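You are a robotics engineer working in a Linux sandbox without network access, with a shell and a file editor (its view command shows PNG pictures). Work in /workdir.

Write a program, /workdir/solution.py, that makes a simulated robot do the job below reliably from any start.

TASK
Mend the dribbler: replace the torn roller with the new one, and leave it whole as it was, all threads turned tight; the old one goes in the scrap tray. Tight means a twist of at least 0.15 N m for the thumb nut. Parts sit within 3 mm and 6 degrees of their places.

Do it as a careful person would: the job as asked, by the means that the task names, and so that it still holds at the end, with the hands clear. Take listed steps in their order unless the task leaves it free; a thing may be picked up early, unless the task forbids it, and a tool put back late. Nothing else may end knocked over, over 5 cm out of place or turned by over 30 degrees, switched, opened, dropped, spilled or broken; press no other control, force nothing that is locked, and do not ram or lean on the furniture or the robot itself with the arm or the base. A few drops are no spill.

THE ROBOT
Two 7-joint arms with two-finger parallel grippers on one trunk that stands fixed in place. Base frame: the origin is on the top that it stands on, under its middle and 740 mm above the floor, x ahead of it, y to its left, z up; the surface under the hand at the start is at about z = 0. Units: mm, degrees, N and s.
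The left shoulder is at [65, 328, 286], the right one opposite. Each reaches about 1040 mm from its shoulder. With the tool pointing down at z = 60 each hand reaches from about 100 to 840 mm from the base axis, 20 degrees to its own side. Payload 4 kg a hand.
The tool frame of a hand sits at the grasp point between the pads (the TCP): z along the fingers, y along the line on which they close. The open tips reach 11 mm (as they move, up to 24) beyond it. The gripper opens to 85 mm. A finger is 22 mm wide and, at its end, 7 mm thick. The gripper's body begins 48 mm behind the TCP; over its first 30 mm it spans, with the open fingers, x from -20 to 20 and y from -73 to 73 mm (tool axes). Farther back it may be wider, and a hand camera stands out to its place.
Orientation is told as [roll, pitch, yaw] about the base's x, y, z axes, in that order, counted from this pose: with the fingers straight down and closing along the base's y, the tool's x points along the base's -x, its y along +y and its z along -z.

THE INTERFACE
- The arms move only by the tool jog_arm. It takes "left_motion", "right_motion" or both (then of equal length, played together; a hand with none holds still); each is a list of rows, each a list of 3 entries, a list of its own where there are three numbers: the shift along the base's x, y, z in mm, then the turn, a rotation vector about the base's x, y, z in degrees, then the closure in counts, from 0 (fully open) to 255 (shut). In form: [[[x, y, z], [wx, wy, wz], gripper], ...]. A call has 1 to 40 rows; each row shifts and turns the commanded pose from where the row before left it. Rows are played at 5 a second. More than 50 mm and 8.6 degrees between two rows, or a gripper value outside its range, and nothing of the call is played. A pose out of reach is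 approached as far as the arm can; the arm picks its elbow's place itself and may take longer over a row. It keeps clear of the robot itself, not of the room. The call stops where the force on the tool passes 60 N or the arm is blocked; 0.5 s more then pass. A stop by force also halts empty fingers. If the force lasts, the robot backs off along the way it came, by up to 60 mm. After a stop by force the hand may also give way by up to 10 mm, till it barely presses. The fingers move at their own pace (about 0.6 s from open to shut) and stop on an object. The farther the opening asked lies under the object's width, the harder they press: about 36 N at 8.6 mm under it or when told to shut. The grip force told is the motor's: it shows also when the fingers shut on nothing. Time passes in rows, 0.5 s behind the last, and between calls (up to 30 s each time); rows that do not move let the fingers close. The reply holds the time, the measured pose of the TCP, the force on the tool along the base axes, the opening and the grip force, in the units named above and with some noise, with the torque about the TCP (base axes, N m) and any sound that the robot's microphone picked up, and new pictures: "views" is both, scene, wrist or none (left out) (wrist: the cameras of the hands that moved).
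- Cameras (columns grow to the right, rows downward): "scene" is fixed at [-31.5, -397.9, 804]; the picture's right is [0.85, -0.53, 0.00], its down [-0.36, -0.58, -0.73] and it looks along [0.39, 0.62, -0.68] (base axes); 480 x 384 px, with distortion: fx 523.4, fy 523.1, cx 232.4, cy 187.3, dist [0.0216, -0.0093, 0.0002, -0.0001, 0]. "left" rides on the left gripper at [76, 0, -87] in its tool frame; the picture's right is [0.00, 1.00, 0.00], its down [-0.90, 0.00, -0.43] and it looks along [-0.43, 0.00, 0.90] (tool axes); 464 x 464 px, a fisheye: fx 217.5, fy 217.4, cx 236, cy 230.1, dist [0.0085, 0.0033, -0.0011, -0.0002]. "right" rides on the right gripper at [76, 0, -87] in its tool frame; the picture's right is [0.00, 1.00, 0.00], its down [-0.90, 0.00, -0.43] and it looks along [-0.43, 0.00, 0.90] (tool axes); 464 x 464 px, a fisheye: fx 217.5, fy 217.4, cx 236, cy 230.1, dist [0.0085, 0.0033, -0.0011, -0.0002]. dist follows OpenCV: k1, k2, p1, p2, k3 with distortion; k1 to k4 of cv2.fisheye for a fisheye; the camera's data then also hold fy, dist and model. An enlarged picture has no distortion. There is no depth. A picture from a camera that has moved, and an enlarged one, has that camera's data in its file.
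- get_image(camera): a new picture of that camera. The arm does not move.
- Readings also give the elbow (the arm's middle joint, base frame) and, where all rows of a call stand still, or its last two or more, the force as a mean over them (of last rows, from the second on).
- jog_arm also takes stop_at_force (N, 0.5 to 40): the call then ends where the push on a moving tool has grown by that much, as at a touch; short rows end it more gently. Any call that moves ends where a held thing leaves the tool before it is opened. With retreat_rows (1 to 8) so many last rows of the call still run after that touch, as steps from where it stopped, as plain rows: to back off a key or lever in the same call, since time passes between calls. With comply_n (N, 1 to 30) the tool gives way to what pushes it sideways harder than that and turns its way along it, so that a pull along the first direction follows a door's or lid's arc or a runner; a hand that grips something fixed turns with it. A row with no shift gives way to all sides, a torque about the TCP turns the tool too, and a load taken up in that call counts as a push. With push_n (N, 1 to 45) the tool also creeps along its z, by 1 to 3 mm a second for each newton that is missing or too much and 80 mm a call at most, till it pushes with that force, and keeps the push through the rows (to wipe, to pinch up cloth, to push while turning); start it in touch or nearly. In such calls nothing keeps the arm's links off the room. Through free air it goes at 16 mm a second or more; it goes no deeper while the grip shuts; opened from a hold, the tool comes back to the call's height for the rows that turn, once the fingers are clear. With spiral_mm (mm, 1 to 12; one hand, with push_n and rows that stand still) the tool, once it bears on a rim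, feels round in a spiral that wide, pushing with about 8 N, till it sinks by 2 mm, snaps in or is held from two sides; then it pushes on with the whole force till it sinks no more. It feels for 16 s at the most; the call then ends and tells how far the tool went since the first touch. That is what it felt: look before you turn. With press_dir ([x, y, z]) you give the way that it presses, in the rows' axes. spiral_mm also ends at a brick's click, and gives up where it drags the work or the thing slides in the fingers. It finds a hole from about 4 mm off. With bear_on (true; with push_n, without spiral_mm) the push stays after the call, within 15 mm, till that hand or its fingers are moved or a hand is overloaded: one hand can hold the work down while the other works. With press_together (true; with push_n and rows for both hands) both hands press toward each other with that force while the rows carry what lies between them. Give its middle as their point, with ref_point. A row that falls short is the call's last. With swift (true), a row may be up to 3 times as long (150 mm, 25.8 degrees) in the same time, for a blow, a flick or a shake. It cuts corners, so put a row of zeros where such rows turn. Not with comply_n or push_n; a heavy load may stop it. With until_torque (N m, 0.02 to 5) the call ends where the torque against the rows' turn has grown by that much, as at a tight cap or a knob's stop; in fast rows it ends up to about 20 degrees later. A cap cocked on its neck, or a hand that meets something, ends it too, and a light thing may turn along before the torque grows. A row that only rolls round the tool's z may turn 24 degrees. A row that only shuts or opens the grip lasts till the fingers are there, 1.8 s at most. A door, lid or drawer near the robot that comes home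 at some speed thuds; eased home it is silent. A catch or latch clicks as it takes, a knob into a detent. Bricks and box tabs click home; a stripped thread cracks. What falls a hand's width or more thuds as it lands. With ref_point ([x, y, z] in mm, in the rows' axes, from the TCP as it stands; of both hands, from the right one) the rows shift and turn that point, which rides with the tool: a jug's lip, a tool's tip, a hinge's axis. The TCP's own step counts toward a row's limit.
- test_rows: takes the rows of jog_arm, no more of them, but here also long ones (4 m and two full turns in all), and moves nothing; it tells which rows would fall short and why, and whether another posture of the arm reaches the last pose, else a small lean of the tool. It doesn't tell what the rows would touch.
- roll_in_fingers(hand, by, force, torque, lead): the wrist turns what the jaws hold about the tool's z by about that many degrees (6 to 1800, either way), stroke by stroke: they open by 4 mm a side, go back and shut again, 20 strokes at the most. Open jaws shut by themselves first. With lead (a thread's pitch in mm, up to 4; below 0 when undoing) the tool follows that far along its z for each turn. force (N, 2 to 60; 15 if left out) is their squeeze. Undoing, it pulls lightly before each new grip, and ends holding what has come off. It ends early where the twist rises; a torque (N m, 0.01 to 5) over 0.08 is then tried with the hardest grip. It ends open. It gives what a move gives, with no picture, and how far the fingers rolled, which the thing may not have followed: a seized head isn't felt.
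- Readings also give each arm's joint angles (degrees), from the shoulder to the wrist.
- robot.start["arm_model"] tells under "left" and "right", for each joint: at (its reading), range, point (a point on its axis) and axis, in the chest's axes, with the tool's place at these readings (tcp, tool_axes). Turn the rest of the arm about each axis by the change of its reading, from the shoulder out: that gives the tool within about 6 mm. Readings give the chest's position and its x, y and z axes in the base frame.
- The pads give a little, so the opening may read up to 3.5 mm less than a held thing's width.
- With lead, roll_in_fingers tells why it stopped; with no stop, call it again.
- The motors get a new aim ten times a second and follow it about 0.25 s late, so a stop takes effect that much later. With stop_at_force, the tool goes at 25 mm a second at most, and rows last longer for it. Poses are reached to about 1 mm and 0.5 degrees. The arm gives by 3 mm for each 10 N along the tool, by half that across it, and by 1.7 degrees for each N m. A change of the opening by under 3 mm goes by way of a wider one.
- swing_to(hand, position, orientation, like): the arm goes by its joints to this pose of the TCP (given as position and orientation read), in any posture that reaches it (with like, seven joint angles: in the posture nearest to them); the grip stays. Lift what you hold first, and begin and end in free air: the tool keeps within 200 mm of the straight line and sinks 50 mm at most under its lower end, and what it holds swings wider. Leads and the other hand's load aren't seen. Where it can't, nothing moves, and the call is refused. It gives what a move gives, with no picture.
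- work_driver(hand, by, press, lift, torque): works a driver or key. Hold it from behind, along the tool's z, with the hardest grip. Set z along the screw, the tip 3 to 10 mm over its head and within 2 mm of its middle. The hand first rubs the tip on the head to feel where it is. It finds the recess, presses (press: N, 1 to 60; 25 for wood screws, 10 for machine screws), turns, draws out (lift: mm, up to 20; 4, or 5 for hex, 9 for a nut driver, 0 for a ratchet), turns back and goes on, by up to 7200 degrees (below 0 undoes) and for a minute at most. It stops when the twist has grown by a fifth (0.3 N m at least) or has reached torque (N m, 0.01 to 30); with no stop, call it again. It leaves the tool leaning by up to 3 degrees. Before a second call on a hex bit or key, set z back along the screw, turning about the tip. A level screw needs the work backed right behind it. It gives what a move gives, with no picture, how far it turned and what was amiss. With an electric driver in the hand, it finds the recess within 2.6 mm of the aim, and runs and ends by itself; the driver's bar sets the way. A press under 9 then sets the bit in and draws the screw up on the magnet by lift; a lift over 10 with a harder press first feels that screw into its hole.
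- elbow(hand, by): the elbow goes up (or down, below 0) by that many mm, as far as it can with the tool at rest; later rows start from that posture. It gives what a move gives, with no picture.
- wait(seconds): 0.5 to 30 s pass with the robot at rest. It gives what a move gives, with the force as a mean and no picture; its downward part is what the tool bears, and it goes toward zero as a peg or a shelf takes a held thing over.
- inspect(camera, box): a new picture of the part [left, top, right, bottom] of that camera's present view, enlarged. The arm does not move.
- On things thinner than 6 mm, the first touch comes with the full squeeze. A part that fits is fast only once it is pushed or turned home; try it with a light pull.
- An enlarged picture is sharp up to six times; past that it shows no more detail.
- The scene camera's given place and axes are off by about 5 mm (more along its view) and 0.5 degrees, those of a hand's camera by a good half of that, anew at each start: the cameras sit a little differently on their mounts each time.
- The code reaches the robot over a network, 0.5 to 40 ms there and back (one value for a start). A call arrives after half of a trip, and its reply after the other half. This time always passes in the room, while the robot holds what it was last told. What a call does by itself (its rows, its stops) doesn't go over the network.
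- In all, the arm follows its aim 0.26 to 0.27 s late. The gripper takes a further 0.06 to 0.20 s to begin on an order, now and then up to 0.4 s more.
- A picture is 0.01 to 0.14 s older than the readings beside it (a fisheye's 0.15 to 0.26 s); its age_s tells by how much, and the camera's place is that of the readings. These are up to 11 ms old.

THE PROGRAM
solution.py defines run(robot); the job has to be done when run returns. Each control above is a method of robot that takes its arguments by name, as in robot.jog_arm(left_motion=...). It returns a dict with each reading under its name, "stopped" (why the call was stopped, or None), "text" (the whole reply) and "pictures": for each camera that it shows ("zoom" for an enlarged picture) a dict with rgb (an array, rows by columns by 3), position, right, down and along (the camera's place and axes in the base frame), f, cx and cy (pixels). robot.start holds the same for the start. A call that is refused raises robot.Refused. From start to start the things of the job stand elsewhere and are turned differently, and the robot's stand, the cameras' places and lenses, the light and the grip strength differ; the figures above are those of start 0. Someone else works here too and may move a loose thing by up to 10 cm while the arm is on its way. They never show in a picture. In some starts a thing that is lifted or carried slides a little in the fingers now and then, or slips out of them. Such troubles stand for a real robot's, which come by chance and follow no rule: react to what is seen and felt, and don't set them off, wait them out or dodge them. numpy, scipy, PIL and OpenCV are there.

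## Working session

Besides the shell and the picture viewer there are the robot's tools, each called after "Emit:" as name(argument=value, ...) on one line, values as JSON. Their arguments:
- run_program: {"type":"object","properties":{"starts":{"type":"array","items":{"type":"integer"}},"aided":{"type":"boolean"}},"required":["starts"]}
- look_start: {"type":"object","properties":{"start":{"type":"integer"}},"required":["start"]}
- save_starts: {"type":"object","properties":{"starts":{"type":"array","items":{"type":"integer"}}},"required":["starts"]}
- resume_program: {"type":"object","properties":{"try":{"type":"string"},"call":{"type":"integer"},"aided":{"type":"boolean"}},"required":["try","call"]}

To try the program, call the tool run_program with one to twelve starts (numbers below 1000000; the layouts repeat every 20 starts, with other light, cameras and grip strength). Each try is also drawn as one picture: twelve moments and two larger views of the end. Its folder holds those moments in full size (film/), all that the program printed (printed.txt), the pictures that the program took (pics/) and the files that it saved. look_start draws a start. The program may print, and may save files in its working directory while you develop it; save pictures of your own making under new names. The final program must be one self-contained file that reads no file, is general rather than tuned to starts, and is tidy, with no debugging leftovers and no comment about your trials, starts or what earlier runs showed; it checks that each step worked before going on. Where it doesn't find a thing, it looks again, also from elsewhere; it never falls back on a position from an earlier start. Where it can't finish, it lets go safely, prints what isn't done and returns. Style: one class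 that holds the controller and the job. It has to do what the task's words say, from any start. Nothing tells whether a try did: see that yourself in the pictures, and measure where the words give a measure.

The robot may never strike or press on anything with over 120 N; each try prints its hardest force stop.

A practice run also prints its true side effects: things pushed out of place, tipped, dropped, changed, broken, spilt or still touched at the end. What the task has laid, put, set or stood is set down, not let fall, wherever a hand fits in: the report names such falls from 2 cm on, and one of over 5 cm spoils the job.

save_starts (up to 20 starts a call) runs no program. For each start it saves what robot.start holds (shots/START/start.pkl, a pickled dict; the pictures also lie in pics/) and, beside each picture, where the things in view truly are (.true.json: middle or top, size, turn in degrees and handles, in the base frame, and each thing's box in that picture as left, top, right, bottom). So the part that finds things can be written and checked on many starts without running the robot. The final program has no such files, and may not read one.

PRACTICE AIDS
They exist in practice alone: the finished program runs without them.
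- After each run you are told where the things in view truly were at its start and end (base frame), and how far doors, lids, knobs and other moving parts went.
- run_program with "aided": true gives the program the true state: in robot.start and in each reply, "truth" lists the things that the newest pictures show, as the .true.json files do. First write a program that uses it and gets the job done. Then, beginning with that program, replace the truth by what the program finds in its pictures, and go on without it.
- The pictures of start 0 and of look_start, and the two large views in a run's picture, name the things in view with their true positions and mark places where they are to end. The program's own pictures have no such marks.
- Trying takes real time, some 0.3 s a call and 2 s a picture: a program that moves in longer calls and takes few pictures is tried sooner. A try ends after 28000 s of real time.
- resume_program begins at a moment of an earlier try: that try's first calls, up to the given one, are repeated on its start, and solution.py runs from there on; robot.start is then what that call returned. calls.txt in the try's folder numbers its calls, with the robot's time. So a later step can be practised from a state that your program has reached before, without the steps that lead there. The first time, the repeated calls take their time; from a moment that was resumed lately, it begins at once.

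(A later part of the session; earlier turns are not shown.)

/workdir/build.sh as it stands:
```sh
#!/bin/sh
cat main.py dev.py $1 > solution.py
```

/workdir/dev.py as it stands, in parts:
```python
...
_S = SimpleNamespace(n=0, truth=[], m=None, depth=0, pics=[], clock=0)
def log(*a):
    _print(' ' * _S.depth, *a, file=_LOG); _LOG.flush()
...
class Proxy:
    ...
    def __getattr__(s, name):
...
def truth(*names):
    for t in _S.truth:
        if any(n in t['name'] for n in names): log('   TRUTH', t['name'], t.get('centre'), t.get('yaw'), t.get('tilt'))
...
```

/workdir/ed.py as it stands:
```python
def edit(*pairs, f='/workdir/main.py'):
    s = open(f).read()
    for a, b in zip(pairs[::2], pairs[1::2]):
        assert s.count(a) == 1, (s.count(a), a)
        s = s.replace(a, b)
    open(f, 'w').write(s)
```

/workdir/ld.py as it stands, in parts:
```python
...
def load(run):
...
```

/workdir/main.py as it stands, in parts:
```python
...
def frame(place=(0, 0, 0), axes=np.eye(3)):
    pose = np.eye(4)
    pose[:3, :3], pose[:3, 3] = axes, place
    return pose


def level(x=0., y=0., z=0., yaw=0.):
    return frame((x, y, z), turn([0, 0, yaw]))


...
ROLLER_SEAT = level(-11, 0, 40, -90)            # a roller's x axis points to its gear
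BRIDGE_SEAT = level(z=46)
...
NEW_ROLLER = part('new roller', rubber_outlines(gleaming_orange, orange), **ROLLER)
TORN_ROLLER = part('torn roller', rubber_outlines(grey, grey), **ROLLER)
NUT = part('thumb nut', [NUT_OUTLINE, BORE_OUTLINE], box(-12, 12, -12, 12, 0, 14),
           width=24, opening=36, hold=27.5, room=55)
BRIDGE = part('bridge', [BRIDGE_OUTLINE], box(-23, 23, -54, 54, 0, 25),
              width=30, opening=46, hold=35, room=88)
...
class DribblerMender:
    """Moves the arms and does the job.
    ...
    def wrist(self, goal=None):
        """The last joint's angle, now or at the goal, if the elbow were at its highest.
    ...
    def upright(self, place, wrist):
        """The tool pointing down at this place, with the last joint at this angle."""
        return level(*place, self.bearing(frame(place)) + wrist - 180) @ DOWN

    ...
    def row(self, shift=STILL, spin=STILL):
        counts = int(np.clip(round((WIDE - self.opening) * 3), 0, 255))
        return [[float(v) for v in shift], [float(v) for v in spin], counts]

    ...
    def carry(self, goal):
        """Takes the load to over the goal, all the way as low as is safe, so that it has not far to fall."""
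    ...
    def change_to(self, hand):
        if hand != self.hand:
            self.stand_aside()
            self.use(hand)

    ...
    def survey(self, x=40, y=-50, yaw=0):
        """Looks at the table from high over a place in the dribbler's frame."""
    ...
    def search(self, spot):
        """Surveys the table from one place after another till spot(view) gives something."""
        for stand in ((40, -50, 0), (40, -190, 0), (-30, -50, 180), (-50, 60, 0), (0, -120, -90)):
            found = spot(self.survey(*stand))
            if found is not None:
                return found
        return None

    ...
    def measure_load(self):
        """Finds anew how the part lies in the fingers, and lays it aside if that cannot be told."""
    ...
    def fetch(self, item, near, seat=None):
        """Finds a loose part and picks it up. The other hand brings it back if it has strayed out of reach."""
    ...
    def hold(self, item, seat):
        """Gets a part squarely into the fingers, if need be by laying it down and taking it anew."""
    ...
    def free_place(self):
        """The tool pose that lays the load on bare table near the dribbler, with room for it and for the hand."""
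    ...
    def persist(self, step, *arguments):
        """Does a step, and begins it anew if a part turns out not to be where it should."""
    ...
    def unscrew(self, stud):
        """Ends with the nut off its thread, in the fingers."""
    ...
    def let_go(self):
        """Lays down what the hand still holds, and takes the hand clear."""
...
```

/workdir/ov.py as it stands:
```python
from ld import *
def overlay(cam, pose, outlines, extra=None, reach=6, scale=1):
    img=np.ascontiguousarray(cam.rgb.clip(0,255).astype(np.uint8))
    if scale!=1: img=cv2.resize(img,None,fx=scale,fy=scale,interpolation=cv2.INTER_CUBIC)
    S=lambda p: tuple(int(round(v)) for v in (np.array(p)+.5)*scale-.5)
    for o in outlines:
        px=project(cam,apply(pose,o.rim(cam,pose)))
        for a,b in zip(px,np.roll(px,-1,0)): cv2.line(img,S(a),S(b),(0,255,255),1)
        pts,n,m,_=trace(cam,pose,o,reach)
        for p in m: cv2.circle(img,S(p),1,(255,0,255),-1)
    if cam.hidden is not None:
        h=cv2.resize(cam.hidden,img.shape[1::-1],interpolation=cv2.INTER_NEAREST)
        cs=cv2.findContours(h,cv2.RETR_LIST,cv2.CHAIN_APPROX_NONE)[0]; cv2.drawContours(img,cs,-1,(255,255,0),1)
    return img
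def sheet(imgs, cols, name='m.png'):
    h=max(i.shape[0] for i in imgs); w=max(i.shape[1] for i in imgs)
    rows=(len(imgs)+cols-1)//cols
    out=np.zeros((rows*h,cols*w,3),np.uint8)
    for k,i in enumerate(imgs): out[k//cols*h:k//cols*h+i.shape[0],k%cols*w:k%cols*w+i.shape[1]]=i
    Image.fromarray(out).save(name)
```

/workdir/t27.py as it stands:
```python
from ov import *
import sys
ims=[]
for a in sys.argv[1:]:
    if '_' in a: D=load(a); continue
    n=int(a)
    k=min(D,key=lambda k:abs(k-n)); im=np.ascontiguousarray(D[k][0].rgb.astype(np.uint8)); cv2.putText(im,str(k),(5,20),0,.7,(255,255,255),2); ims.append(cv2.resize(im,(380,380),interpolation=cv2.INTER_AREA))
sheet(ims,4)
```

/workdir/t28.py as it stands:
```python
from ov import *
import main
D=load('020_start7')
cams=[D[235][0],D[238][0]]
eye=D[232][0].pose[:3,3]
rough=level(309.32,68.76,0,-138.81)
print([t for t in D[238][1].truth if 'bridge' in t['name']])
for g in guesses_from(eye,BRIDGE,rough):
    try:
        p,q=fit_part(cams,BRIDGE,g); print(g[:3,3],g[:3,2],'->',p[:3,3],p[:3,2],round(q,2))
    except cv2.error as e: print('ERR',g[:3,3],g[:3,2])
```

```bash
cd /workdir && cat > e12.py <<'E'
from ed import edit
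edit(
'''    along = np.arange(1.5, ends[-1], 3)
''','''    along = np.linspace(0, ends[-1], 2 * int(np.clip(ends[-1] / 3, 8, 900)) + 1)[1::2]
''',
'''        self.hand, self.worker, self.helper = 'right', 'right', 'left'
''','''        self.hand = self.worker = self.helper = None
''',
'''                if not self.load:
                    self.change_to(self.worker)
                    self.unflip''','''                if self.worker and not self.load:
                    self.change_to(self.worker)
                    self.unflip''')
E
python3 e12.py && python3 t28.py | tail -3
cat > tw5.py <<'E'

# many drops per start
def drop_on_carry(m, goal, at):
    proxy = m.robot
    real = Proxy.__getattr__(proxy, 'jog_arm')
    def jog(**k):
        del proxy.jog_arm
        rows = k[m.hand + '_motion']
        moving = [i for i, r in enumerate(rows) if norm(r[0]) > .3] or [0]
        n = moving[int(at * len(moving))]
        wide = int((85 - m.load.width - 14) * 3)
        rows = rows[:n] + [[r[0], r[1], wide] for r in (rows + [m.row()] * 3)[n:n + 2]] + [[[0, 0, 0], [0, 0, 0], wide]] * 2 + [[[0, 0, 20], [0, 0, 0], wide]]
        log('INJECTED drop of', m.load.name, 'row', n, 'of', len(k[m.hand + '_motion']))
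        r = real(**{m.hand + '_motion': rows[:40]})
        r = real(**{m.hand + '_motion': [[[0, 0, 0], [0, 0, 0], 255]]})
        return dict(r, stopped='the held thing left the tool')
    proxy.jog_arm = jog
    try:
        m.carry(goal)
    except LookupError:
        pass
def series(m, rng, item, seat, count, target=None):
    for k in range(count):
        try:
            m.measure_load()
            outward = rng.random() < .5 or item is TORN_ROLLER
            axes = m.upright(seat[:3, 3], np.clip(m.wrist(), -120, 120))[:3, :3]
            at_seat = frame(seat[:3, 3] - axes @ m.held[:3, 3], axes) if item is NUT else seat @ inv(m.held)
            if outward:
                m.carry(at_seat)
                drop_on_carry(m, m.free_place() if target is None else target(), rng.random() ** 1.5 * (.6 if target else 1))
            else:
                drop_on_carry(m, at_seat, rng.random() ** .6)
        except LookupError as e:
            print('(harness:', e, ')')
        n0, tries = _S.n, []
        def again():
            tries.append(1)
            m.hold(item, seat) if item is not TORN_ROLLER else (m.load or m.fetch(item, m.dribbler), m.measure_load())
        try:
            m.persist(again)
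            print('OK', item.name, 'calls', n0, _S.n, 'tries', len(tries))
        except RuntimeError as e:
            print('FAILED', item.name, 'calls', n0, _S.n, e)
            truth(item.name)
            m.false_leads.clear(); m.failed_grasps.clear()
            return False
    return True
_say = print
def print(*a):
    (log if str(a[0]).startswith('Trying') else _say)(*(('!!',) + a if str(a[0]).startswith('Trying') else a))
def run(robot):
    m = _S.m = DribblerMender(Proxy(robot))
    rng = np.random.default_rng(int(robot.start['pictures']['right']['rgb'].astype(int).sum()) + SEED)
    try:
        m.persist(m.get_ready); m.persist(m.calibrate)
        for stud in m.studs:
            m.persist(m.take_nut_off, stud) if stud is m.studs[0] else (m.survey(), m.unscrew(stud))
        series(m, rng, NUT, m.studs[1].seat, COUNTS[0]) and m.persist(m.clear_away, NUT)
        seat = m.dribbler @ BRIDGE_SEAT
        m.persist(m.hold, BRIDGE, seat); m.persist(m.clear_away, BRIDGE); m.covered = False
        if COUNTS[1]:
            m.persist(m.hold, BRIDGE, seat)
            series(m, rng, BRIDGE, seat, COUNTS[1]) and m.persist(m.clear_away, BRIDGE)
        seat = m.dribbler @ ROLLER_SEAT
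        tray = m.search(spot_tray)
        m.persist(m.take_torn_roller); m.roller_out = True
        series(m, rng, TORN_ROLLER, seat, COUNTS[2], lambda: min((tray @ level(z=13, yaw=yaw) @ inv(m.held) for yaw in (0, 180)), key=m.strain)) and m.persist(m.scrap_torn_roller)
        if COUNTS[3]:
            m.persist(m.hold, NEW_ROLLER, seat)
            series(m, rng, NEW_ROLLER, seat, COUNTS[3]) and m.persist(m.seat_new_roller)
    except Exception:
        print(traceback.format_exc()[-600:])
    m.let_go()
SEED, COUNTS = 0, (4, 2, 3, 2)
E
./build.sh tw5.py; sed -i 's/^def log(\*a):/def log(*a):/' dev.py
```

```text
[310.86  66.89  46.  ] [ 0.38 -0.43  0.82] -> [313.91  69.97  28.31] [-0.38  0.27  0.88] 0.76
[310.86  66.89  46.  ] [-0.43 -0.38  0.82] -> [311.39  69.64  46.27] [-0.77 -0.23  0.6 ] 0.27
[310.86  66.89  46.  ] [0.43 0.38 0.82] -> [313.84  70.08  28.28] [-0.38  0.27  0.88] 0.75
```

Emit:
run_program(starts=[0,1,2,4,5,6,10,11,12,13,16,17], aided=true)

```text
start 0: the program ran to its end; ended at 1131 s after 753 calls; force stops 0; side effects: dr nut on the floor; picture: runs/024_start0/film.png
truly, at the start (base frame, mm): new roller middle [471.0, 82.0, 9.0], turned 40.0 degrees; bearing bridge middle [360.0, 100.0, 58.0], turned -90.0 degrees; thumb nut middle [372.0, 146.0, 62.0], turned -90.0 degrees; thumb nut middle [372.0, 54.0, 62.0], turned -90.0 degrees; torn roller middle [349.0, 100.0, 40.0], turned -90.0 degrees; scrap top [445.0, -135.0, 4.0], turned -90.0 degrees; roller rest middle [300.0, -90.0, 6.0], turned -90.0 degrees; scrap tray middle [445.0, -135.0, 15.0], turned -90.0 degrees; leaflet middle [612.0, 301.0, 133.0], turned -91.0 degrees
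truly, at the end (base frame, mm): new roller middle [349.0, 101.0, 40.0], turned -90.0 degrees; bearing bridge middle [267.0, 138.0, 13.0], turned -57.0 degrees; thumb nut middle [460.0, 1.0, 7.0], turned -74.0 degrees; torn roller middle [448.0, -136.0, 13.0], turned 91.0 degrees; scrap top [445.0, -136.0, 4.0], turned -90.0 degrees; roller rest middle [300.0, -90.0, 6.0], turned -90.0 degrees; scrap tray middle [445.0, -136.0, 15.0], turned -90.0 degrees; leaflet middle [612.0, 301.0, 133.0], turned -91.0 degrees
[133 t=281] OK thumb nut calls 113 133 tries 1
[155 t=313] OK thumb nut calls 137 155 tries 1
[189 t=363] OK thumb nut calls 161 189 tries 2
[211 t=388] OK thumb nut calls 193 211 tries 1
[480 t=723] FAILED bridge calls 289 480 the step failed every time
[566 t=855] OK torn roller calls 492 566 tries 4
[592 t=894] OK torn roller calls 571 592 tries 1
[617 t=925] OK torn roller calls 597 617 tries 1
[678 t=1017] OK new roller calls 659 678 tries 1
[735 t=1105] OK new roller calls 684 735 tries 1

start 1: the program ran to its end; ended at 1013 s after 629 calls; force stops 0; side effects: none; picture: runs/024_start1/film.png
truly, at the start (base frame, mm): new roller middle [228.0, 89.0, 9.0], turned 142.0 degrees; bearing bridge middle [360.0, 100.0, 58.0], turned -90.0 degrees; thumb nut middle [372.0, 146.0, 62.0], turned -90.0 degrees; thumb nut middle [372.0, 54.0, 62.0], turned -90.0 degrees; torn roller middle [349.0, 100.0, 40.0], turned -90.0 degrees; scrap top [445.0, -135.0, 4.0], turned -90.0 degrees; leaflet middle [560.0, 250.0, 133.0], turned -98.0 degrees; scrap tray middle [445.0, -135.0, 15.0], turned -90.0 degrees; roller rest middle [183.0, -25.0, 6.0], turned -99.0 degrees
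truly, at the end (base frame, mm): new roller middle [349.0, 99.0, 40.0], turned -90.0 degrees; bearing bridge middle [309.0, -81.0, 13.0], turned -123.0 degrees; thumb nut middle [442.0, 138.0, 13.0], turned 140.0 degrees; thumb nut middle [250.0, 160.0, 7.0], turned -38.0 degrees; torn roller middle [422.0, 49.0, 9.0], turned -83.0 degrees; scrap top [445.0, -135.0, 4.0], turned -90.0 degrees; leaflet middle [560.0, 251.0, 133.0], turned -97.0 degrees; roller rest middle [183.0, -25.0, 6.0], turned -99.0 degrees; scrap tray middle [445.0, -135.0, 15.0], turned -90.0 degrees
[131 t=293] OK thumb nut calls 112 131 tries 1
[166 t=344] OK thumb nut calls 135 166 tries 2
[188 t=372] OK thumb nut calls 170 188 tries 1
[213 t=403] OK thumb nut calls 194 213 tries 1
[293 t=517] OK bridge calls 273 293 tries 1
[315 t=548] OK bridge calls 297 315 tries 1
[527 t=872] FAILED torn roller calls 335 527 the step failed every time
[572 t=936] OK new roller calls 552 572 tries 1
[613 t=994] OK new roller calls 578 613 tries 2

start 2: the program ran to its end; ended at 1413 s after 841 calls; force stops 0; side effects: none; picture: runs/024_start2/film.png
truly, at the start (base frame, mm): new roller middle [382.0, 10.0, 9.0], turned 153.0 degrees; bearing bridge middle [325.0, -99.0, 58.0], turned -45.0 degrees; thumb nut middle [301.0, -58.0, 62.0], turned -45.0 degrees; thumb nut middle [366.0, -123.0, 62.0], turned -45.0 degrees; torn roller middle [318.0, -107.0, 40.0], turned -45.0 degrees; scrap top [552.0, -205.0, 4.0], turned -45.0 degrees; leaflet middle [424.0, 151.0, 133.0], turned -51.0 degrees; roller rest middle [417.0, -276.0, 6.0], turned -45.0 degrees; scrap tray middle [552.0, -205.0, 15.0], turned -45.0 degrees
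truly, at the end (base frame, mm): new roller middle [384.0, 14.0, 9.0], turned 151.0 degrees; bearing bridge middle [292.0, -183.0, 13.0], turned -63.0 degrees; thumb nut middle [352.0, 6.0, 12.0], turned 174.0 degrees; thumb nut middle [494.0, -303.0, 7.0], turned 140.0 degrees; torn roller middle [321.0, -111.0, 47.0], turned -45.0 degrees; scrap top [552.0, -205.0, 4.0], turned -45.0 degrees; leaflet middle [426.0, 152.0, 133.0], turned -51.0 degrees
[206 t=438] OK thumb nut calls 117 206 tries 5
[432 t=800] FAILED thumb nut calls 210 432 the step failed every time
[503 t=902] OK bridge calls 483 503 tries 1
[696 t=1198] FAILED bridge calls 507 696 the step failed every time
[713 t=1224] (harness: the torn roller did not lie as it should in the fingers )
[734 t=1248] OK torn roller calls 713 734 tries 1
[838 t=1411] elf.reading('orientation'),
        ^^^^^^^^^^^^^^^^^^^^^^^^^^^^^^^^^^^^^^^^^^^^^^^^^^^^^^^^^^^^^^^^^^^^^^^^^^^^^^^^^^^^^^^^^^^
        like=[*arm, wrap(twist + 180), -bend, wrap(roll + 180)])
        ^^^^^^^^^^^^^^^^^^^^^^^^^^^^^^^^^^^^^^^^^^^^^^^^^^^^^^^^
  File "solution.py", line 1488, in f
    r = getattr(s.r, name)(**k); _S.n += 1; m = _S.m; h = m.hand
           ~~~~~~~~~~~~^^
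Refused: it found no way there; nothing moved

start 4: the program ran to its end; ended at 984 s after 637 calls; force stops 0; side effects: none; picture: runs/024_start4/film.png
truly, at the start (base frame, mm): new roller middle [244.0, 30.0, 9.0], turned -95.0 degrees; bearing bridge middle [360.0, 100.0, 58.0], turned -90.0 degrees; thumb nut middle [372.0, 146.0, 62.0], turned -90.0 degrees; thumb nut middle [372.0, 54.0, 62.0], turned -90.0 degrees; torn roller middle [349.0, 100.0, 40.0], turned -90.0 degrees; scrap top [445.0, -135.0, 4.0], turned -90.0 degrees; scrap tray middle [445.0, -135.0, 15.0], turned -90.0 degrees; leaflet middle [552.0, 204.0, 133.0], turned -98.0 degrees; roller rest middle [300.0, -90.0, 6.0], turned -90.0 degrees
truly, at the end (base frame, mm): new roller middle [349.0, 101.0, 40.0], turned -90.0 degrees; bearing bridge middle [136.0, 132.0, 13.0], turned -86.0 degrees; thumb nut middle [370.0, 229.0, 7.0], turned 162.0 degrees; thumb nut middle [239.0, 141.0, 7.0], turned -83.0 degrees; torn roller middle [444.0, -138.0, 13.0], turned 91.0 degrees; scrap top [446.0, -137.0, 4.0], turned -90.0 degrees; leaflet middle [552.0, 204.0, 133.0], turned -98.0 degrees; roller rest middle [300.0, -90.0, 6.0], turned -90.0 degrees; scrap tray middle [446.0, -137.0, 15.0], turned -90.0 degrees
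[137 t=295] OK thumb nut calls 118 137 tries 1
[159 t=325] OK thumb nut calls 141 159 tries 1
[184 t=358] OK thumb nut calls 165 184 tries 1
[208 t=388] OK thumb nut calls 190 208 tries 1
[287 t=494] OK bridge calls 268 287 tries 1
[311 t=529] OK bridge calls 293 311 tries 1
[385 t=624] OK torn roller calls 331 385 tries 2
[412 t=665] OK torn roller calls 390 412 tries 1
[503 t=802] OK torn roller calls 417 503 tries 3
[594 t=926] OK new roller calls 575 594 tries 1
[621 t=966] OK new roller calls 600 621 tries 1

start 5: the program ran to its end; ended at 576 s after 351 calls; force stops 0; side effects: none; picture: runs/024_start5/film.png
truly, at the start (base frame, mm): new roller middle [380.0, -40.0, 9.0], turned -10.0 degrees; bearing bridge middle [360.0, 100.0, 58.0], turned -90.0 degrees; thumb nut middle [372.0, 146.0, 62.0], turned -90.0 degrees; thumb nut middle [372.0, 54.0, 62.0], turned -90.0 degrees; torn roller middle [349.0, 100.0, 40.0], turned -90.0 degrees; scrap top [445.0, -135.0, 4.0], turned -90.0 degrees; scrap tray middle [445.0, -135.0, 15.0], turned -90.0 degrees; roller rest middle [300.0, -90.0, 6.0], turned -90.0 degrees; leaflet middle [522.0, 305.0, 133.0], turned -95.0 degrees
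truly, at the end (base frame, mm): new roller middle [380.0, -44.0, 9.0], turned -8.0 degrees; bearing bridge middle [161.0, 100.0, 13.0], turned -72.0 degrees; thumb nut middle [250.0, 131.0, 7.0], turned -68.0 degrees; thumb nut middle [251.0, 50.0, 7.0], turned -84.0 degrees; torn roller middle [396.0, -4.0, 22.0], turned -93.0 degrees; scrap top [445.0, -138.0, 4.0], turned -89.0 degrees; leaflet middle [522.0, 305.0, 133.0], turned -95.0 degrees; roller rest middle [300.0, -90.0, 6.0], turned -90.0 degrees; scrap tray middle [445.0, -138.0, 15.0], turned -89.0 degrees
[131 t=285] OK thumb nut calls 110 131 tries 1
[157 t=318] OK thumb nut calls 137 157 tries 1
[160 t=322] (harness: the thumb nut slipped out of the fingers )
[180 t=343] OK thumb nut calls 160 180 tries 1
[204 t=370] OK thumb nut calls 184 204 tries 1
[283 t=473] OK bridge calls 264 283 tries 1
[308 t=508] OK bridge calls 289 308 tries 1
solution.py:288: RuntimeWarning: invalid value encountered in arccos
  half = np.arccos(9 / np.hypot(eye[1], eye[2]))
[348 t=567] hes)
                      ~~~^^^^^^^^^^^^^^^^^^^^^^^^
  File "solution.py", line 1528, in fit
    x, q = _fit(scene, spread, reaches); log('   fit', x, round(q, 2)); return x, q
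           ~~~~^^^^^^^^^^^^^^^^^^^^^^^^
  File "solution.py", line 363, in fit
    traced = [trace(*item, reach) for item in scene(x)]
              ~~~~~^^^^^^^^^^^^^^
  File "solution.py", line 331, in trace
    along = np.linspace(0, ends[-1], 2 * int(np.clip(ends[-1] / 3, 8, 900)) + 1)[1::2]
                                         ~~~^^^^^^^^^^^^^^^^^^^^^^^^^^^^^^^
ValueError: cannot convert float NaN to integer

start 6: the program ran to its end; ended at 1793 s after 1061 calls; force stops 0; side effects: dr nut on the floor; picture: runs/024_start6/film.png
truly, at the start (base frame, mm): new roller middle [426.0, 25.0, 15.0], turned 8.0 degrees; bearing bridge middle [360.0, 100.0, 58.0], turned -90.0 degrees; thumb nut middle [372.0, 146.0, 62.0], turned -90.0 degrees; thumb nut middle [372.0, 54.0, 62.0], turned -90.0 degrees; torn roller middle [349.0, 100.0, 40.0], turned -90.0 degrees; scrap top [445.0, -135.0, 4.0], turned -90.0 degrees; scrap tray middle [445.0, -135.0, 15.0], turned -90.0 degrees; roller rest middle [300.0, -90.0, 6.0], turned -90.0 degrees; leaflet middle [608.0, 244.0, 133.0], turned -84.0 degrees
truly, at the end (base frame, mm): new roller middle [241.0, 169.0, 9.0], turned -45.0 degrees; bearing bridge middle [208.0, 31.0, 13.0], turned -134.0 degrees; thumb nut middle [161.0, 154.0, 7.0], turned -61.0 degrees; torn roller middle [349.0, 100.0, 40.0], turned -90.0 degrees; scrap top [445.0, -135.0, 4.0], turned -90.0 degrees; roller rest middle [300.0, -90.0, 6.0], turned -90.0 degrees; leaflet middle [608.0, 244.0, 133.0], turned -84.0 degrees; scrap tray middle [445.0, -135.0, 15.0], turned -90.0 degrees
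[166 t=329] OK thumb nut calls 112 166 tries 1
[188 t=352] OK thumb nut calls 170 188 tries 1
[212 t=386] OK thumb nut calls 194 212 tries 1
[255 t=452] OK thumb nut calls 216 255 tries 2
[327 t=545] OK bridge calls 309 327 tries 1
[350 t=578] OK bridge calls 331 350 tries 1
[666 t=1137] FAILED torn roller calls 370 666 the step failed every time
[710 t=1199] OK new roller calls 691 710 tries 1
[734 t=1232] OK new roller calls 714 734 tries 1
[1059 t=1791] Traceback (most recent call last):
  File "solution.py", line 1612, in run
    series(m, rng, NEW_ROLLER, seat, COUNTS[3]) and m.persist(m.seat_new_roller)
                                                    ~~~~~~~~~^^^^^^^^^^^^^^^^^^^
  File "solution.py", line 1171, in persist
    raise RuntimeError('the step failed every time')
RuntimeError: the step failed every time

start 10: the program ran to its end; ended at 2418 s after 1497 calls; force stops 0; side effects: none; picture: runs/024_start10/film.png
truly, at the start (base frame, mm): new roller middle [320.0, 86.0, 18.0], turned 84.0 degrees; bearing bridge middle [360.0, 100.0, 58.0], turned -90.0 degrees; thumb nut middle [372.0, 146.0, 62.0], turned -90.0 degrees; thumb nut middle [372.0, 54.0, 62.0], turned -90.0 degrees; torn roller middle [349.0, 100.0, 40.0], turned -90.0 degrees; scrap top [445.0, -135.0, 4.0], turned -90.0 degrees; leaflet middle [534.0, 278.0, 133.0], turned -87.0 degrees; roller rest middle [300.0, -90.0, 6.0], turned -90.0 degrees; scrap tray middle [445.0, -135.0, 15.0], turned -90.0 degrees
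truly, at the end (base frame, mm): new roller middle [591.0, -69.0, 9.0], turned -90.0 degrees; bearing bridge middle [257.0, 80.0, 13.0], turned -83.0 degrees; thumb nut middle [200.0, 130.0, 7.0], turned 75.0 degrees; thumb nut middle [230.0, 150.0, 7.0], turned 116.0 degrees; torn roller middle [338.0, 90.0, 31.0], turned -24.0 degrees; scrap top [445.0, -135.0, 4.0], turned -90.0 degrees; scrap tray middle [445.0, -135.0, 15.0], turned -90.0 degrees; roller rest middle [300.0, -90.0, 6.0], turned -90.0 degrees; leaflet middle [534.0, 278.0, 133.0], turned -87.0 degrees
[131 t=284] OK thumb nut calls 111 131 tries 1
[156 t=313] OK thumb nut calls 137 156 tries 1
[179 t=338] OK thumb nut calls 160 179 tries 1
[232 t=414] OK thumb nut calls 183 232 tries 3
[498 t=749] FAILED bridge calls 309 498 the step failed every time
[631 t=943] OK torn roller calls 510 631 tries 5
[918 t=1446] FAILED torn roller calls 636 918 the step failed every time
[1111 t=1718] OK new roller calls 1009 1111 tries 5
[1137 t=1752] OK new roller calls 1115 1137 tries 1
[1495 t=2416] Traceback (most recent call last):
  File "solution.py", line 1612, in run
    series(m, rng, NEW_ROLLER, seat, COUNTS[3]) and m.persist(m.seat_new_roller)
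                                                    ~~~~~~~~~^^^^^^^^^^^^^^^^^^^
  File "solution.py", line 1171, in persist
    raise RuntimeError('the step failed every time')
RuntimeError: the step failed every time

start 11: the program ran to its end; ended at 1384 s after 875 calls; force stops 0; side effects: none; picture: runs/024_start11/film.png
truly, at the start (base frame, mm): new roller middle [461.0, -8.0, 9.0], turned -95.0 degrees; bearing bridge middle [360.0, 100.0, 58.0], turned -90.0 degrees; thumb nut middle [372.0, 146.0, 62.0], turned -90.0 degrees; thumb nut middle [372.0, 54.0, 62.0], turned -90.0 degrees; torn roller middle [349.0, 100.0, 40.0], turned -90.0 degrees; scrap top [173.0, -97.0, 4.0], turned 91.0 degrees; roller rest middle [300.0, -90.0, 6.0], turned -90.0 degrees; leaflet middle [615.0, 177.0, 133.0], turned -88.0 degrees; scrap tray middle [173.0, -97.0, 15.0], turned 91.0 degrees
truly, at the end (base frame, mm): new roller middle [349.0, 100.0, 40.0], turned -90.0 degrees; bearing bridge middle [148.0, 140.0, 13.0], turned -89.0 degrees; thumb nut middle [239.0, 80.0, 7.0], turned 105.0 degrees; thumb nut middle [390.0, -30.0, 7.0], turned -84.0 degrees; torn roller middle [174.0, -97.0, 13.0], turned -89.0 degrees; scrap top [173.0, -97.0, 4.0], turned 91.0 degrees; roller rest middle [300.0, -90.0, 6.0], turned -90.0 degrees; leaflet middle [621.0, 175.0, 133.0], turned -89.0 degrees; scrap tray middle [173.0, -97.0, 15.0], turned 91.0 degrees
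[136 t=292] OK thumb nut calls 117 136 tries 1
[158 t=315] OK thumb nut calls 140 158 tries 1
[380 t=685] OK thumb nut calls 162 380 tries 6
[507 t=874] OK thumb nut calls 384 507 tries 3
[586 t=976] OK bridge calls 567 586 tries 1
[611 t=1010] OK bridge calls 592 611 tries 1
[682 t=1117] OK torn roller calls 631 682 tries 2
[708 t=1148] OK torn roller calls 687 708 tries 1
[776 t=1236] OK torn roller calls 713 776 tries 3
[833 t=1323] OK new roller calls 814 833 tries 1
[857 t=1359] OK new roller calls 837 857 tries 1

start 12: the program ran to its end; ended at 1331 s after 923 calls; force stops 0; side effects: none; picture: runs/024_start12/film.png
truly, at the start (base frame, mm): new roller middle [493.0, -121.0, 9.0], turned 166.0 degrees; bearing bridge middle [361.0, -134.0, 58.0], turned -45.0 degrees; thumb nut middle [337.0, -93.0, 62.0], turned -45.0 degrees; thumb nut middle [402.0, -158.0, 62.0], turned -45.0 degrees; torn roller middle [353.0, -142.0, 40.0], turned -45.0 degrees; scrap top [587.0, -240.0, 4.0], turned -45.0 degrees; leaflet middle [468.0, 117.0, 133.0], turned -44.0 degrees; roller rest middle [453.0, -311.0, 6.0], turned -45.0 degrees; scrap tray middle [587.0, -240.0, 15.0], turned -45.0 degrees
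truly, at the end (base frame, mm): new roller middle [353.0, -142.0, 40.0], turned -45.0 degrees; bearing bridge middle [282.0, -252.0, 16.0], turned -42.0 degrees; thumb nut middle [240.0, -60.0, 7.0], turned -11.0 degrees; thumb nut middle [463.0, -211.0, 7.0], turned -172.0 degrees; torn roller middle [588.0, -240.0, 13.0], turned -45.0 degrees; scrap top [588.0, -241.0, 4.0], turned -45.0 degrees; roller rest middle [453.0, -311.0, 6.0], turned -45.0 degrees; leaflet middle [468.0, 117.0, 133.0], turned -44.0 degrees; scrap tray middle [588.0, -241.0, 15.0], turned -45.0 degrees
[136 t=288] OK thumb nut calls 115 136 tries 1
[161 t=319] OK thumb nut calls 142 161 tries 1
[240 t=440] OK thumb nut calls 167 240 tries 1
[262 t=464] OK thumb nut calls 244 262 tries 1
[341 t=568] OK bridge calls 322 341 tries 1
[639 t=943] FAILED bridge calls 345 639 the step failed every time
[703 t=1038] OK torn roller calls 651 703 tries 2
[734 t=1086] OK torn roller calls 708 734 tries 1
[799 t=1170] OK torn roller calls 739 799 tries 3
[858 t=1246] OK new roller calls 840 858 tries 1
[907 t=1311] OK new roller calls 862 907 tries 1

start 13: the program ran to its end; ended at 1768 s after 1005 calls; force stops 0; side effects: none; picture: runs/024_start13/film.png
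truly, at the start (base frame, mm): new roller middle [326.0, -30.0, 9.0], turned -179.0 degrees; bearing bridge middle [360.0, 100.0, 58.0], turned -90.0 degrees; thumb nut middle [372.0, 146.0, 62.0], turned -90.0 degrees; thumb nut middle [372.0, 54.0, 62.0], turned -90.0 degrees; torn roller middle [349.0, 100.0, 40.0], turned -90.0 degrees; scrap top [445.0, -135.0, 4.0], turned -90.0 degrees; leaflet middle [585.0, 185.0, 133.0], turned -85.0 degrees; scrap tray middle [445.0, -135.0, 15.0], turned -90.0 degrees; roller rest middle [300.0, -90.0, 6.0], turned -90.0 degrees
truly, at the end (base frame, mm): new roller middle [190.0, -9.0, 9.0], turned -45.0 degrees; bearing bridge middle [208.0, 130.0, 13.0], turned -89.0 degrees; thumb nut middle [251.0, 129.0, 7.0], turned -27.0 degrees; thumb nut middle [247.0, 50.0, 7.0], turned -87.0 degrees; torn roller middle [339.0, 98.0, 29.0], turned -77.0 degrees; scrap top [445.0, -135.0, 4.0], turned -90.0 degrees; roller rest middle [300.0, -90.0, 6.0], turned -90.0 degrees; scrap tray middle [445.0, -135.0, 15.0], turned -90.0 degrees; leaflet middle [585.0, 185.0, 133.0], turned -85.0 degrees
[129 t=283] OK thumb nut calls 110 129 tries 1
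[151 t=314] OK thumb nut calls 133 151 tries 1
[173 t=345] OK thumb nut calls 155 173 tries 1
[216 t=420] OK thumb nut calls 177 216 tries 2
[295 t=531] OK bridge calls 276 295 tries 1
[317 t=562] OK bridge calls 299 317 tries 1
[565 t=1025] FAILED torn roller calls 337 565 the step failed every time
[635 t=1124] OK new roller calls 589 635 tries 1
[658 t=1151] OK new roller calls 639 658 tries 1
[1003 t=1766] Traceback (most recent call last):
  File "solution.py", line 1612, in run
    series(m, rng, NEW_ROLLER, seat, COUNTS[3]) and m.persist(m.seat_new_roller)
                                                    ~~~~~~~~~^^^^^^^^^^^^^^^^^^^
  File "solution.py", line 1171, in persist
    raise RuntimeError('the step failed every time')
RuntimeError: the step failed every time

start 16: the program ran to its end; ended at 1351 s after 873 calls; force stops 0; side effects: none; picture: runs/024_start16/film.png
truly, at the start (base frame, mm): new roller middle [395.0, -17.0, 9.0], turned -176.0 degrees; bearing bridge middle [360.0, 100.0, 58.0], turned -90.0 degrees; thumb nut middle [372.0, 146.0, 62.0], turned -90.0 degrees; thumb nut middle [372.0, 54.0, 62.0], turned -90.0 degrees; torn roller middle [349.0, 100.0, 40.0], turned -90.0 degrees; scrap top [445.0, -135.0, 4.0], turned -90.0 degrees; scrap tray middle [445.0, -135.0, 15.0], turned -90.0 degrees; leaflet middle [621.0, 119.0, 133.0], turned -90.0 degrees; roller rest middle [300.0, -90.0, 6.0], turned -90.0 degrees
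truly, at the end (base frame, mm): new roller middle [349.0, 101.0, 40.0], turned -90.0 degrees; bearing bridge middle [262.0, 71.0, 18.0], turned -102.0 degrees; thumb nut middle [243.0, 88.0, 7.0], turned 107.0 degrees; thumb nut middle [140.0, 162.0, 7.0], turned -115.0 degrees; torn roller middle [445.0, -136.0, 13.0], turned 90.0 degrees; scrap top [445.0, -135.0, 4.0], turned -90.0 degrees; roller rest middle [300.0, -90.0, 6.0], turned -90.0 degrees; leaflet middle [653.0, 121.0, 133.0], turned -90.0 degrees; scrap tray middle [445.0, -135.0, 15.0], turned -90.0 degrees
[131 t=278] OK thumb nut calls 111 131 tries 1
[183 t=344] OK thumb nut calls 137 183 tries 1
[268 t=463] OK thumb nut calls 189 268 tries 1
[319 t=549] OK thumb nut calls 272 319 tries 1
[393 t=646] OK bridge calls 375 393 tries 1
[579 t=918] FAILED bridge calls 399 579 the step failed every time
[662 t=1053] OK torn roller calls 591 662 tries 4
[687 t=1089] OK torn roller calls 667 687 tries 1
[741 t=1159] OK torn roller calls 692 741 tries 2
[832 t=1293] OK new roller calls 813 832 tries 1
[857 t=1331] OK new roller calls 838 857 tries 1

start 17: the program ran to its end; ended at 1587 s after 999 calls; force stops 0; side effects: none; picture: runs/024_start17/film.png
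truly, at the start (base frame, mm): new roller middle [395.0, 148.0, 9.0], turned -101.0 degrees; bearing bridge middle [310.0, 50.0, 58.0], turned -90.0 degrees; thumb nut middle [322.0, 96.0, 62.0], turned -90.0 degrees; thumb nut middle [322.0, 4.0, 62.0], turned -90.0 degrees; scrap top [395.0, -185.0, 4.0], turned -90.0 degrees; leaflet middle [543.0, 123.0, 133.0], turned -91.0 degrees; scrap tray middle [395.0, -185.0, 15.0], turned -90.0 degrees; roller rest middle [250.0, -140.0, 6.0], turned -90.0 degrees
truly, at the end (base frame, mm): new roller middle [190.0, 1.0, 9.0], turned -90.0 degrees; bearing bridge middle [170.0, 110.0, 13.0], turned -54.0 degrees; thumb nut middle [325.0, 117.0, 16.0], turned -66.0 degrees; thumb nut middle [329.0, 190.0, 7.0], turned -123.0 degrees; torn roller middle [299.0, 50.0, 40.0], turned -90.0 degrees; scrap top [395.0, -185.0, 4.0], turned -90.0 degrees; roller rest middle [250.0, -140.0, 6.0], turned -90.0 degrees; scrap tray middle [395.0, -185.0, 15.0], turned -90.0 degrees; leaflet middle [543.0, 123.0, 133.0], turned -91.0 degrees
[129 t=269] OK thumb nut calls 110 129 tries 1
[154 t=300] OK thumb nut calls 135 154 tries 1
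[176 t=327] OK thumb nut calls 158 176 tries 1
[204 t=370] OK thumb nut calls 180 204 tries 1
[280 t=470] OK bridge calls 262 280 tries 1
[305 t=503] OK bridge calls 286 305 tries 1
[561 t=922] FAILED torn roller calls 325 561 the step failed every time
[604 t=983] OK new roller calls 585 604 tries 1
[656 t=1052] OK new roller calls 610 656 tries 1
[997 t=1585] Traceback (most recent call last):
  File "solution.py", line 1612, in run
    series(m, rng, NEW_ROLLER, seat, COUNTS[3]) and m.persist(m.seat_new_roller)
                                                    ~~~~~~~~~^^^^^^^^^^^^^^^^^^^
  File "solution.py", line 1171, in persist
    raise RuntimeError('the step failed every time')
RuntimeError: the step failed every time
```

```bash
cd /workdir && cat > t29.py <<'E'
# for each FAILED or slow recovery: truth of the item after the drop, and reasons
import sys,re,glob,collections
for f in sorted(glob.glob(f'runs/{sys.argv[1]}_start*/log.txt')):
    L=[l for l in open(f).read().split('\n') if ' fit [' not in l]
    from ld import pickle
    P=pickle.load(open(f.replace('log.txt','pics.pkl'),'rb'))
    last=0
    for i,l in enumerate(L):
        if 'INJECTED' in l: inj=l.strip(); last=i
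        m=re.search(r'!! (OK|FAILED) (.*) calls (\d+) (\d+)',l)
        if m and (m[1]=='FAILED' or int(m[4])-int(m[3])>int(sys.argv[2])):
            why=collections.Counter(re.sub(r'\[.*\]','',x.split('again:')[1]).strip() for x in L[last:i] if 'Trying again' in x)
            tr=next(s['truth'] for n,c,s in P if n>int(m[3]))
            print(f[5:-8],m[1],m[2],m[3],m[4],inj[-12:],[(t['centre'],t['yaw'],t['tilt']) for t in tr if m[2].split()[0] in t['name']],dict(why))
E
python3 t29.py 024 45
```

```text
024_start0 FAILED bridge 289 480  row 8 of 12 [([270.0, 113.0, 13.0], -64.0, 180)] {'the fingers did not get the bridge.': 8, 'the bridge has moved.': 2}
024_start0 OK torn roller 492 566  row 4 of 19 [([329.0, 98.0, 33.0], -28.0, 147)] {'the torn roller is not where it was.': 1, 'the torn roller is not to be seen.': 1, 'the torn roller is not where it seemed to be.': 1}
024_start0 OK new roller 684 735  row 3 of 13 [([295.0, 75.0, 16.0], -142.0, 14)] {}
024_start1 FAILED torn roller 335 527  row 8 of 19 [([422.0, 49.0, 9.0], -83.0, 0)] {'the torn roller is not where it was.': 2, 'the fingers did not get the torn roller.': 7, 'the torn roller is not where it seemed to be.': 1}
024_start10 OK thumb nut 183 232  row 9 of 11 [([188.0, 123.0, 7.0], -43.0, 180), ([364.0, 137.0, 65.0], -112.0, 34)] {'the thumb nut is not where it was.': 1, 'the thumb nut slipped out of the fingers.': 1}
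024_start10 FAILED bridge 309 498 row 10 of 13 [([257.0, 81.0, 13.0], -69.0, 180)] {'the fingers did not get the bridge.': 7, 'the bridge has moved.': 3}
024_start10 OK torn roller 510 631  row 5 of 19 [([324.0, 62.0, 18.0], -99.0, 54)] {'the fingers did not get the torn roller.': 3, 'the torn roller did not lie as it should in the fingers.': 1}
024_start10 FAILED torn roller 636 918  row 4 of 19 [([347.0, 78.0, 40.0], -81.0, 144)] {'the torn roller is not to be seen.': 6, 'the torn roller is not where it was.': 4}
024_start10 OK new roller 1009 1111  row 2 of 15 [([327.0, 105.0, 32.0], -119.0, 49)] {'the fingers did not get the new roller.': 4}
024_start11 OK thumb nut 162 380 t row 7 of 9 [([509.0, 248.0, 12.0], -117.0, 90), ([390.0, -30.0, 7.0], -84.0, 0)] {'the thumb nut has moved.': 3, 'the fingers did not get the thumb nut.': 1, 'the thumb nut slipped out of the fingers.': 1}
024_start11 OK thumb nut 384 507  row 7 of 13 [([272.0, 114.0, 7.0], 69.0, 180), ([390.0, -30.0, 7.0], -84.0, 0)] {'the thumb nut slipped out of the fingers.': 2}
024_start11 OK torn roller 631 682  row 5 of 18 [([313.0, 57.0, 18.0], -91.0, 9)] {'the torn roller did not lie as it should in the fingers.': 1}
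024_start11 OK torn roller 713 776  row 5 of 18 [([311.0, 60.0, 18.0], -91.0, 0)] {'the torn roller did not lie as it should in the fingers.': 1, 'the torn roller is not where it was.': 1}
024_start12 OK thumb nut 167 240  row 2 of 11 [([227.0, -20.0, 7.0], -121.0, 180), ([460.0, -210.0, 7.0], -167.0, 0)] {}
024_start12 FAILED bridge 345 639 e row 6 of 9 [([282.0, -252.0, 16.0], -42.0, 130)] {'the hand did not get to .': 10}
024_start12 OK torn roller 651 703  row 8 of 19 [([485.0, -139.0, 9.0], -41.0, 17)] {'the torn roller did not lie as it should in the fingers.': 1}
024_start12 OK torn roller 739 799 row 10 of 19 [([485.0, -195.0, 9.0], -85.0, 137)] {'the torn roller did not lie as it should in the fingers.': 1, 'the torn roller is not where it seemed to be.': 1}
024_start13 FAILED torn roller 337 565  row 3 of 19 [([340.0, 94.0, 33.0], -70.0, 141)] {'the torn roller is not where it was.': 5, 'the hand did not get to .': 1, 'the torn roller is not where it seemed to be.': 2, 'the torn roller has moved.': 1, 'the torn roller is not to be seen.': 1}
024_start13 OK new roller 589 635  row 8 of 15 [([267.0, 36.0, 9.0], -101.0, 38)] {}
024_start16 OK thumb nut 137 183  row 8 of 12 [([167.0, 102.0, 7.0], 34.0, 180), ([247.0, 115.0, 7.0], -32.0, 180)] {}
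024_start16 OK thumb nut 189 268  row 7 of 12 [([167.0, 102.0, 7.0], 34.0, 180), ([268.0, 155.0, 7.0], -26.0, 180)] {}
024_start16 OK thumb nut 272 319 row 12 of 15 [([264.0, 181.0, 12.0], -57.0, 90), ([140.0, 162.0, 7.0], -115.0, 0)] {}
024_start16 FAILED bridge 399 579  row 3 of 15 [([280.0, 77.0, 18.0], -91.0, 120)] {'the hand did not get to .': 6, 'the fingers did not get the bridge.': 2, 'the bridge has moved.': 2}
024_start16 OK torn roller 591 662  row 1 of 19 [([349.0, 100.0, 40.0], -90.0, 16)] {'the torn roller is not where it was.': 3}
024_start16 OK torn roller 692 741  row 2 of 18 [([295.0, 81.0, 14.0], -106.0, 9)] {'the torn roller did not lie as it should in the fingers.': 1}
024_start17 FAILED torn roller 325 561  row 0 of 19 [([299.0, 50.0, 40.0], -90.0, 34)] {'the torn roller is not to be seen.': 1, 'the torn roller is not where it was.': 5, 'the torn roller is not where it seemed to be.': 4}
024_start17 OK new roller 610 656  row 2 of 11 [([219.0, 50.0, 9.0], -110.0, 171)] {}
024_start2 OK thumb nut 117 206 t row 3 of 5 [([301.0, -58.0, 67.0], -176.0, 0), ([410.0, -60.0, 7.0], 154.0, 0)] {'the fingers did not get the thumb nut.': 3, 'the thumb nut is not where it was.': 1}
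024_start2 FAILED thumb nut 210 432  row 7 of 10 [([301.0, -58.0, 67.0], -176.0, 0), ([373.0, -11.0, 7.0], 102.0, 180)] {'the fingers did not get the thumb nut.': 10}
024_start2 FAILED bridge 507 696 e row 5 of 9 [([292.0, -183.0, 13.0], -63.0, 180)] {'the bridge has moved.': 6, 'the fingers did not get the bridge.': 4}
024_start4 OK torn roller 331 385  row 6 of 19 [([283.0, -30.0, 9.0], 4.0, 95)] {'the torn roller did not lie as it should in the fingers.': 1}
024_start4 OK torn roller 417 503  row 2 of 18 [([350.0, 99.0, 45.0], -88.0, 79)] {'the torn roller is not to be seen.': 1, 'the torn roller did not lie as it should in the fingers.': 1}
024_start6 OK thumb nut 112 166  row 5 of 12 [([307.0, 150.0, 16.0], -93.0, 180), ([460.0, 100.0, 7.0], -84.0, 0)] {}
024_start6 FAILED torn roller 370 666  row 1 of 19 [([349.0, 100.0, 40.0], -90.0, 56)] {'the torn roller is not where it seemed to be.': 8, 'the torn roller is not to be seen.': 2}
```

```bash
cd /workdir && python3 t27.py 024_start0 292 296 299 303 024_start12 348 352 355 024_start16 402 406 409 024_start2 514 517; grep -v ' fit \[' runs/024_start12/log.txt | awk '/#345 /{f=1} /#362 /{exit} f' | grep -v '#' | cut -c1-160 | head -24
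```

```text
 > change_to right
 > fetch bridge [ 360.69 -134.17   46.  ] [ 0.    0.   45.06] [ 360.69 -134.17   46.  ] [ 0.    0.   45.06]
  > find bridge [ 360.69 -134.17   46.  ] [ 0.    0.   45.06]
   > survey 40 -50 0
   > spot_part . bridge [ 360.69 -134.17   46.  ] [ 0.    0.   45.06]
   > survey 40 -190 0
   > spot_part . bridge [ 360.69 -134.17   46.  ] [ 0.    0.   45.06]
    = [ 271.83 -252.36    0.  ] [   0.      0.   -131.53]
   > change_to right
   = [ 271.83 -252.36    0.  ] [   0.      0.   -131.53]
  > plan_grasp bridge [ 271.83 -252.36    0.  ] [   0.      0.   -131.53] [ 360.69 -134.17   46.  ] [ 0.    0.   45.06]
   = [ 271.83 -252.36   35.  ] [   0.      0.   -131.53] 46
  > change_to left
   > stand_aside
  > pick_up bridge [ 271.83 -252.36    0.  ] [   0.      0.   -131.53]
   > plan_grasp bridge [ 271.83 -252.36    0.  ] [   0.      0.   -131.53] None
    = [ 271.83 -252.36   35.  ] [ 0.    0.   48.47] 46
   > locate bridge . [ 271.83 -252.36  115.  ] [ 0.    0.   48.47]
    = [ 285.15 -251.18   21.02] [   1.47   51.65 -131.71]
       TRUTH bearing bridge [282.0, -252.0, 16.0] -42.0 130
   > plan_grasp bridge [ 285.15 -251.18   21.02] [   1.47   51.65 -131.71] None
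```

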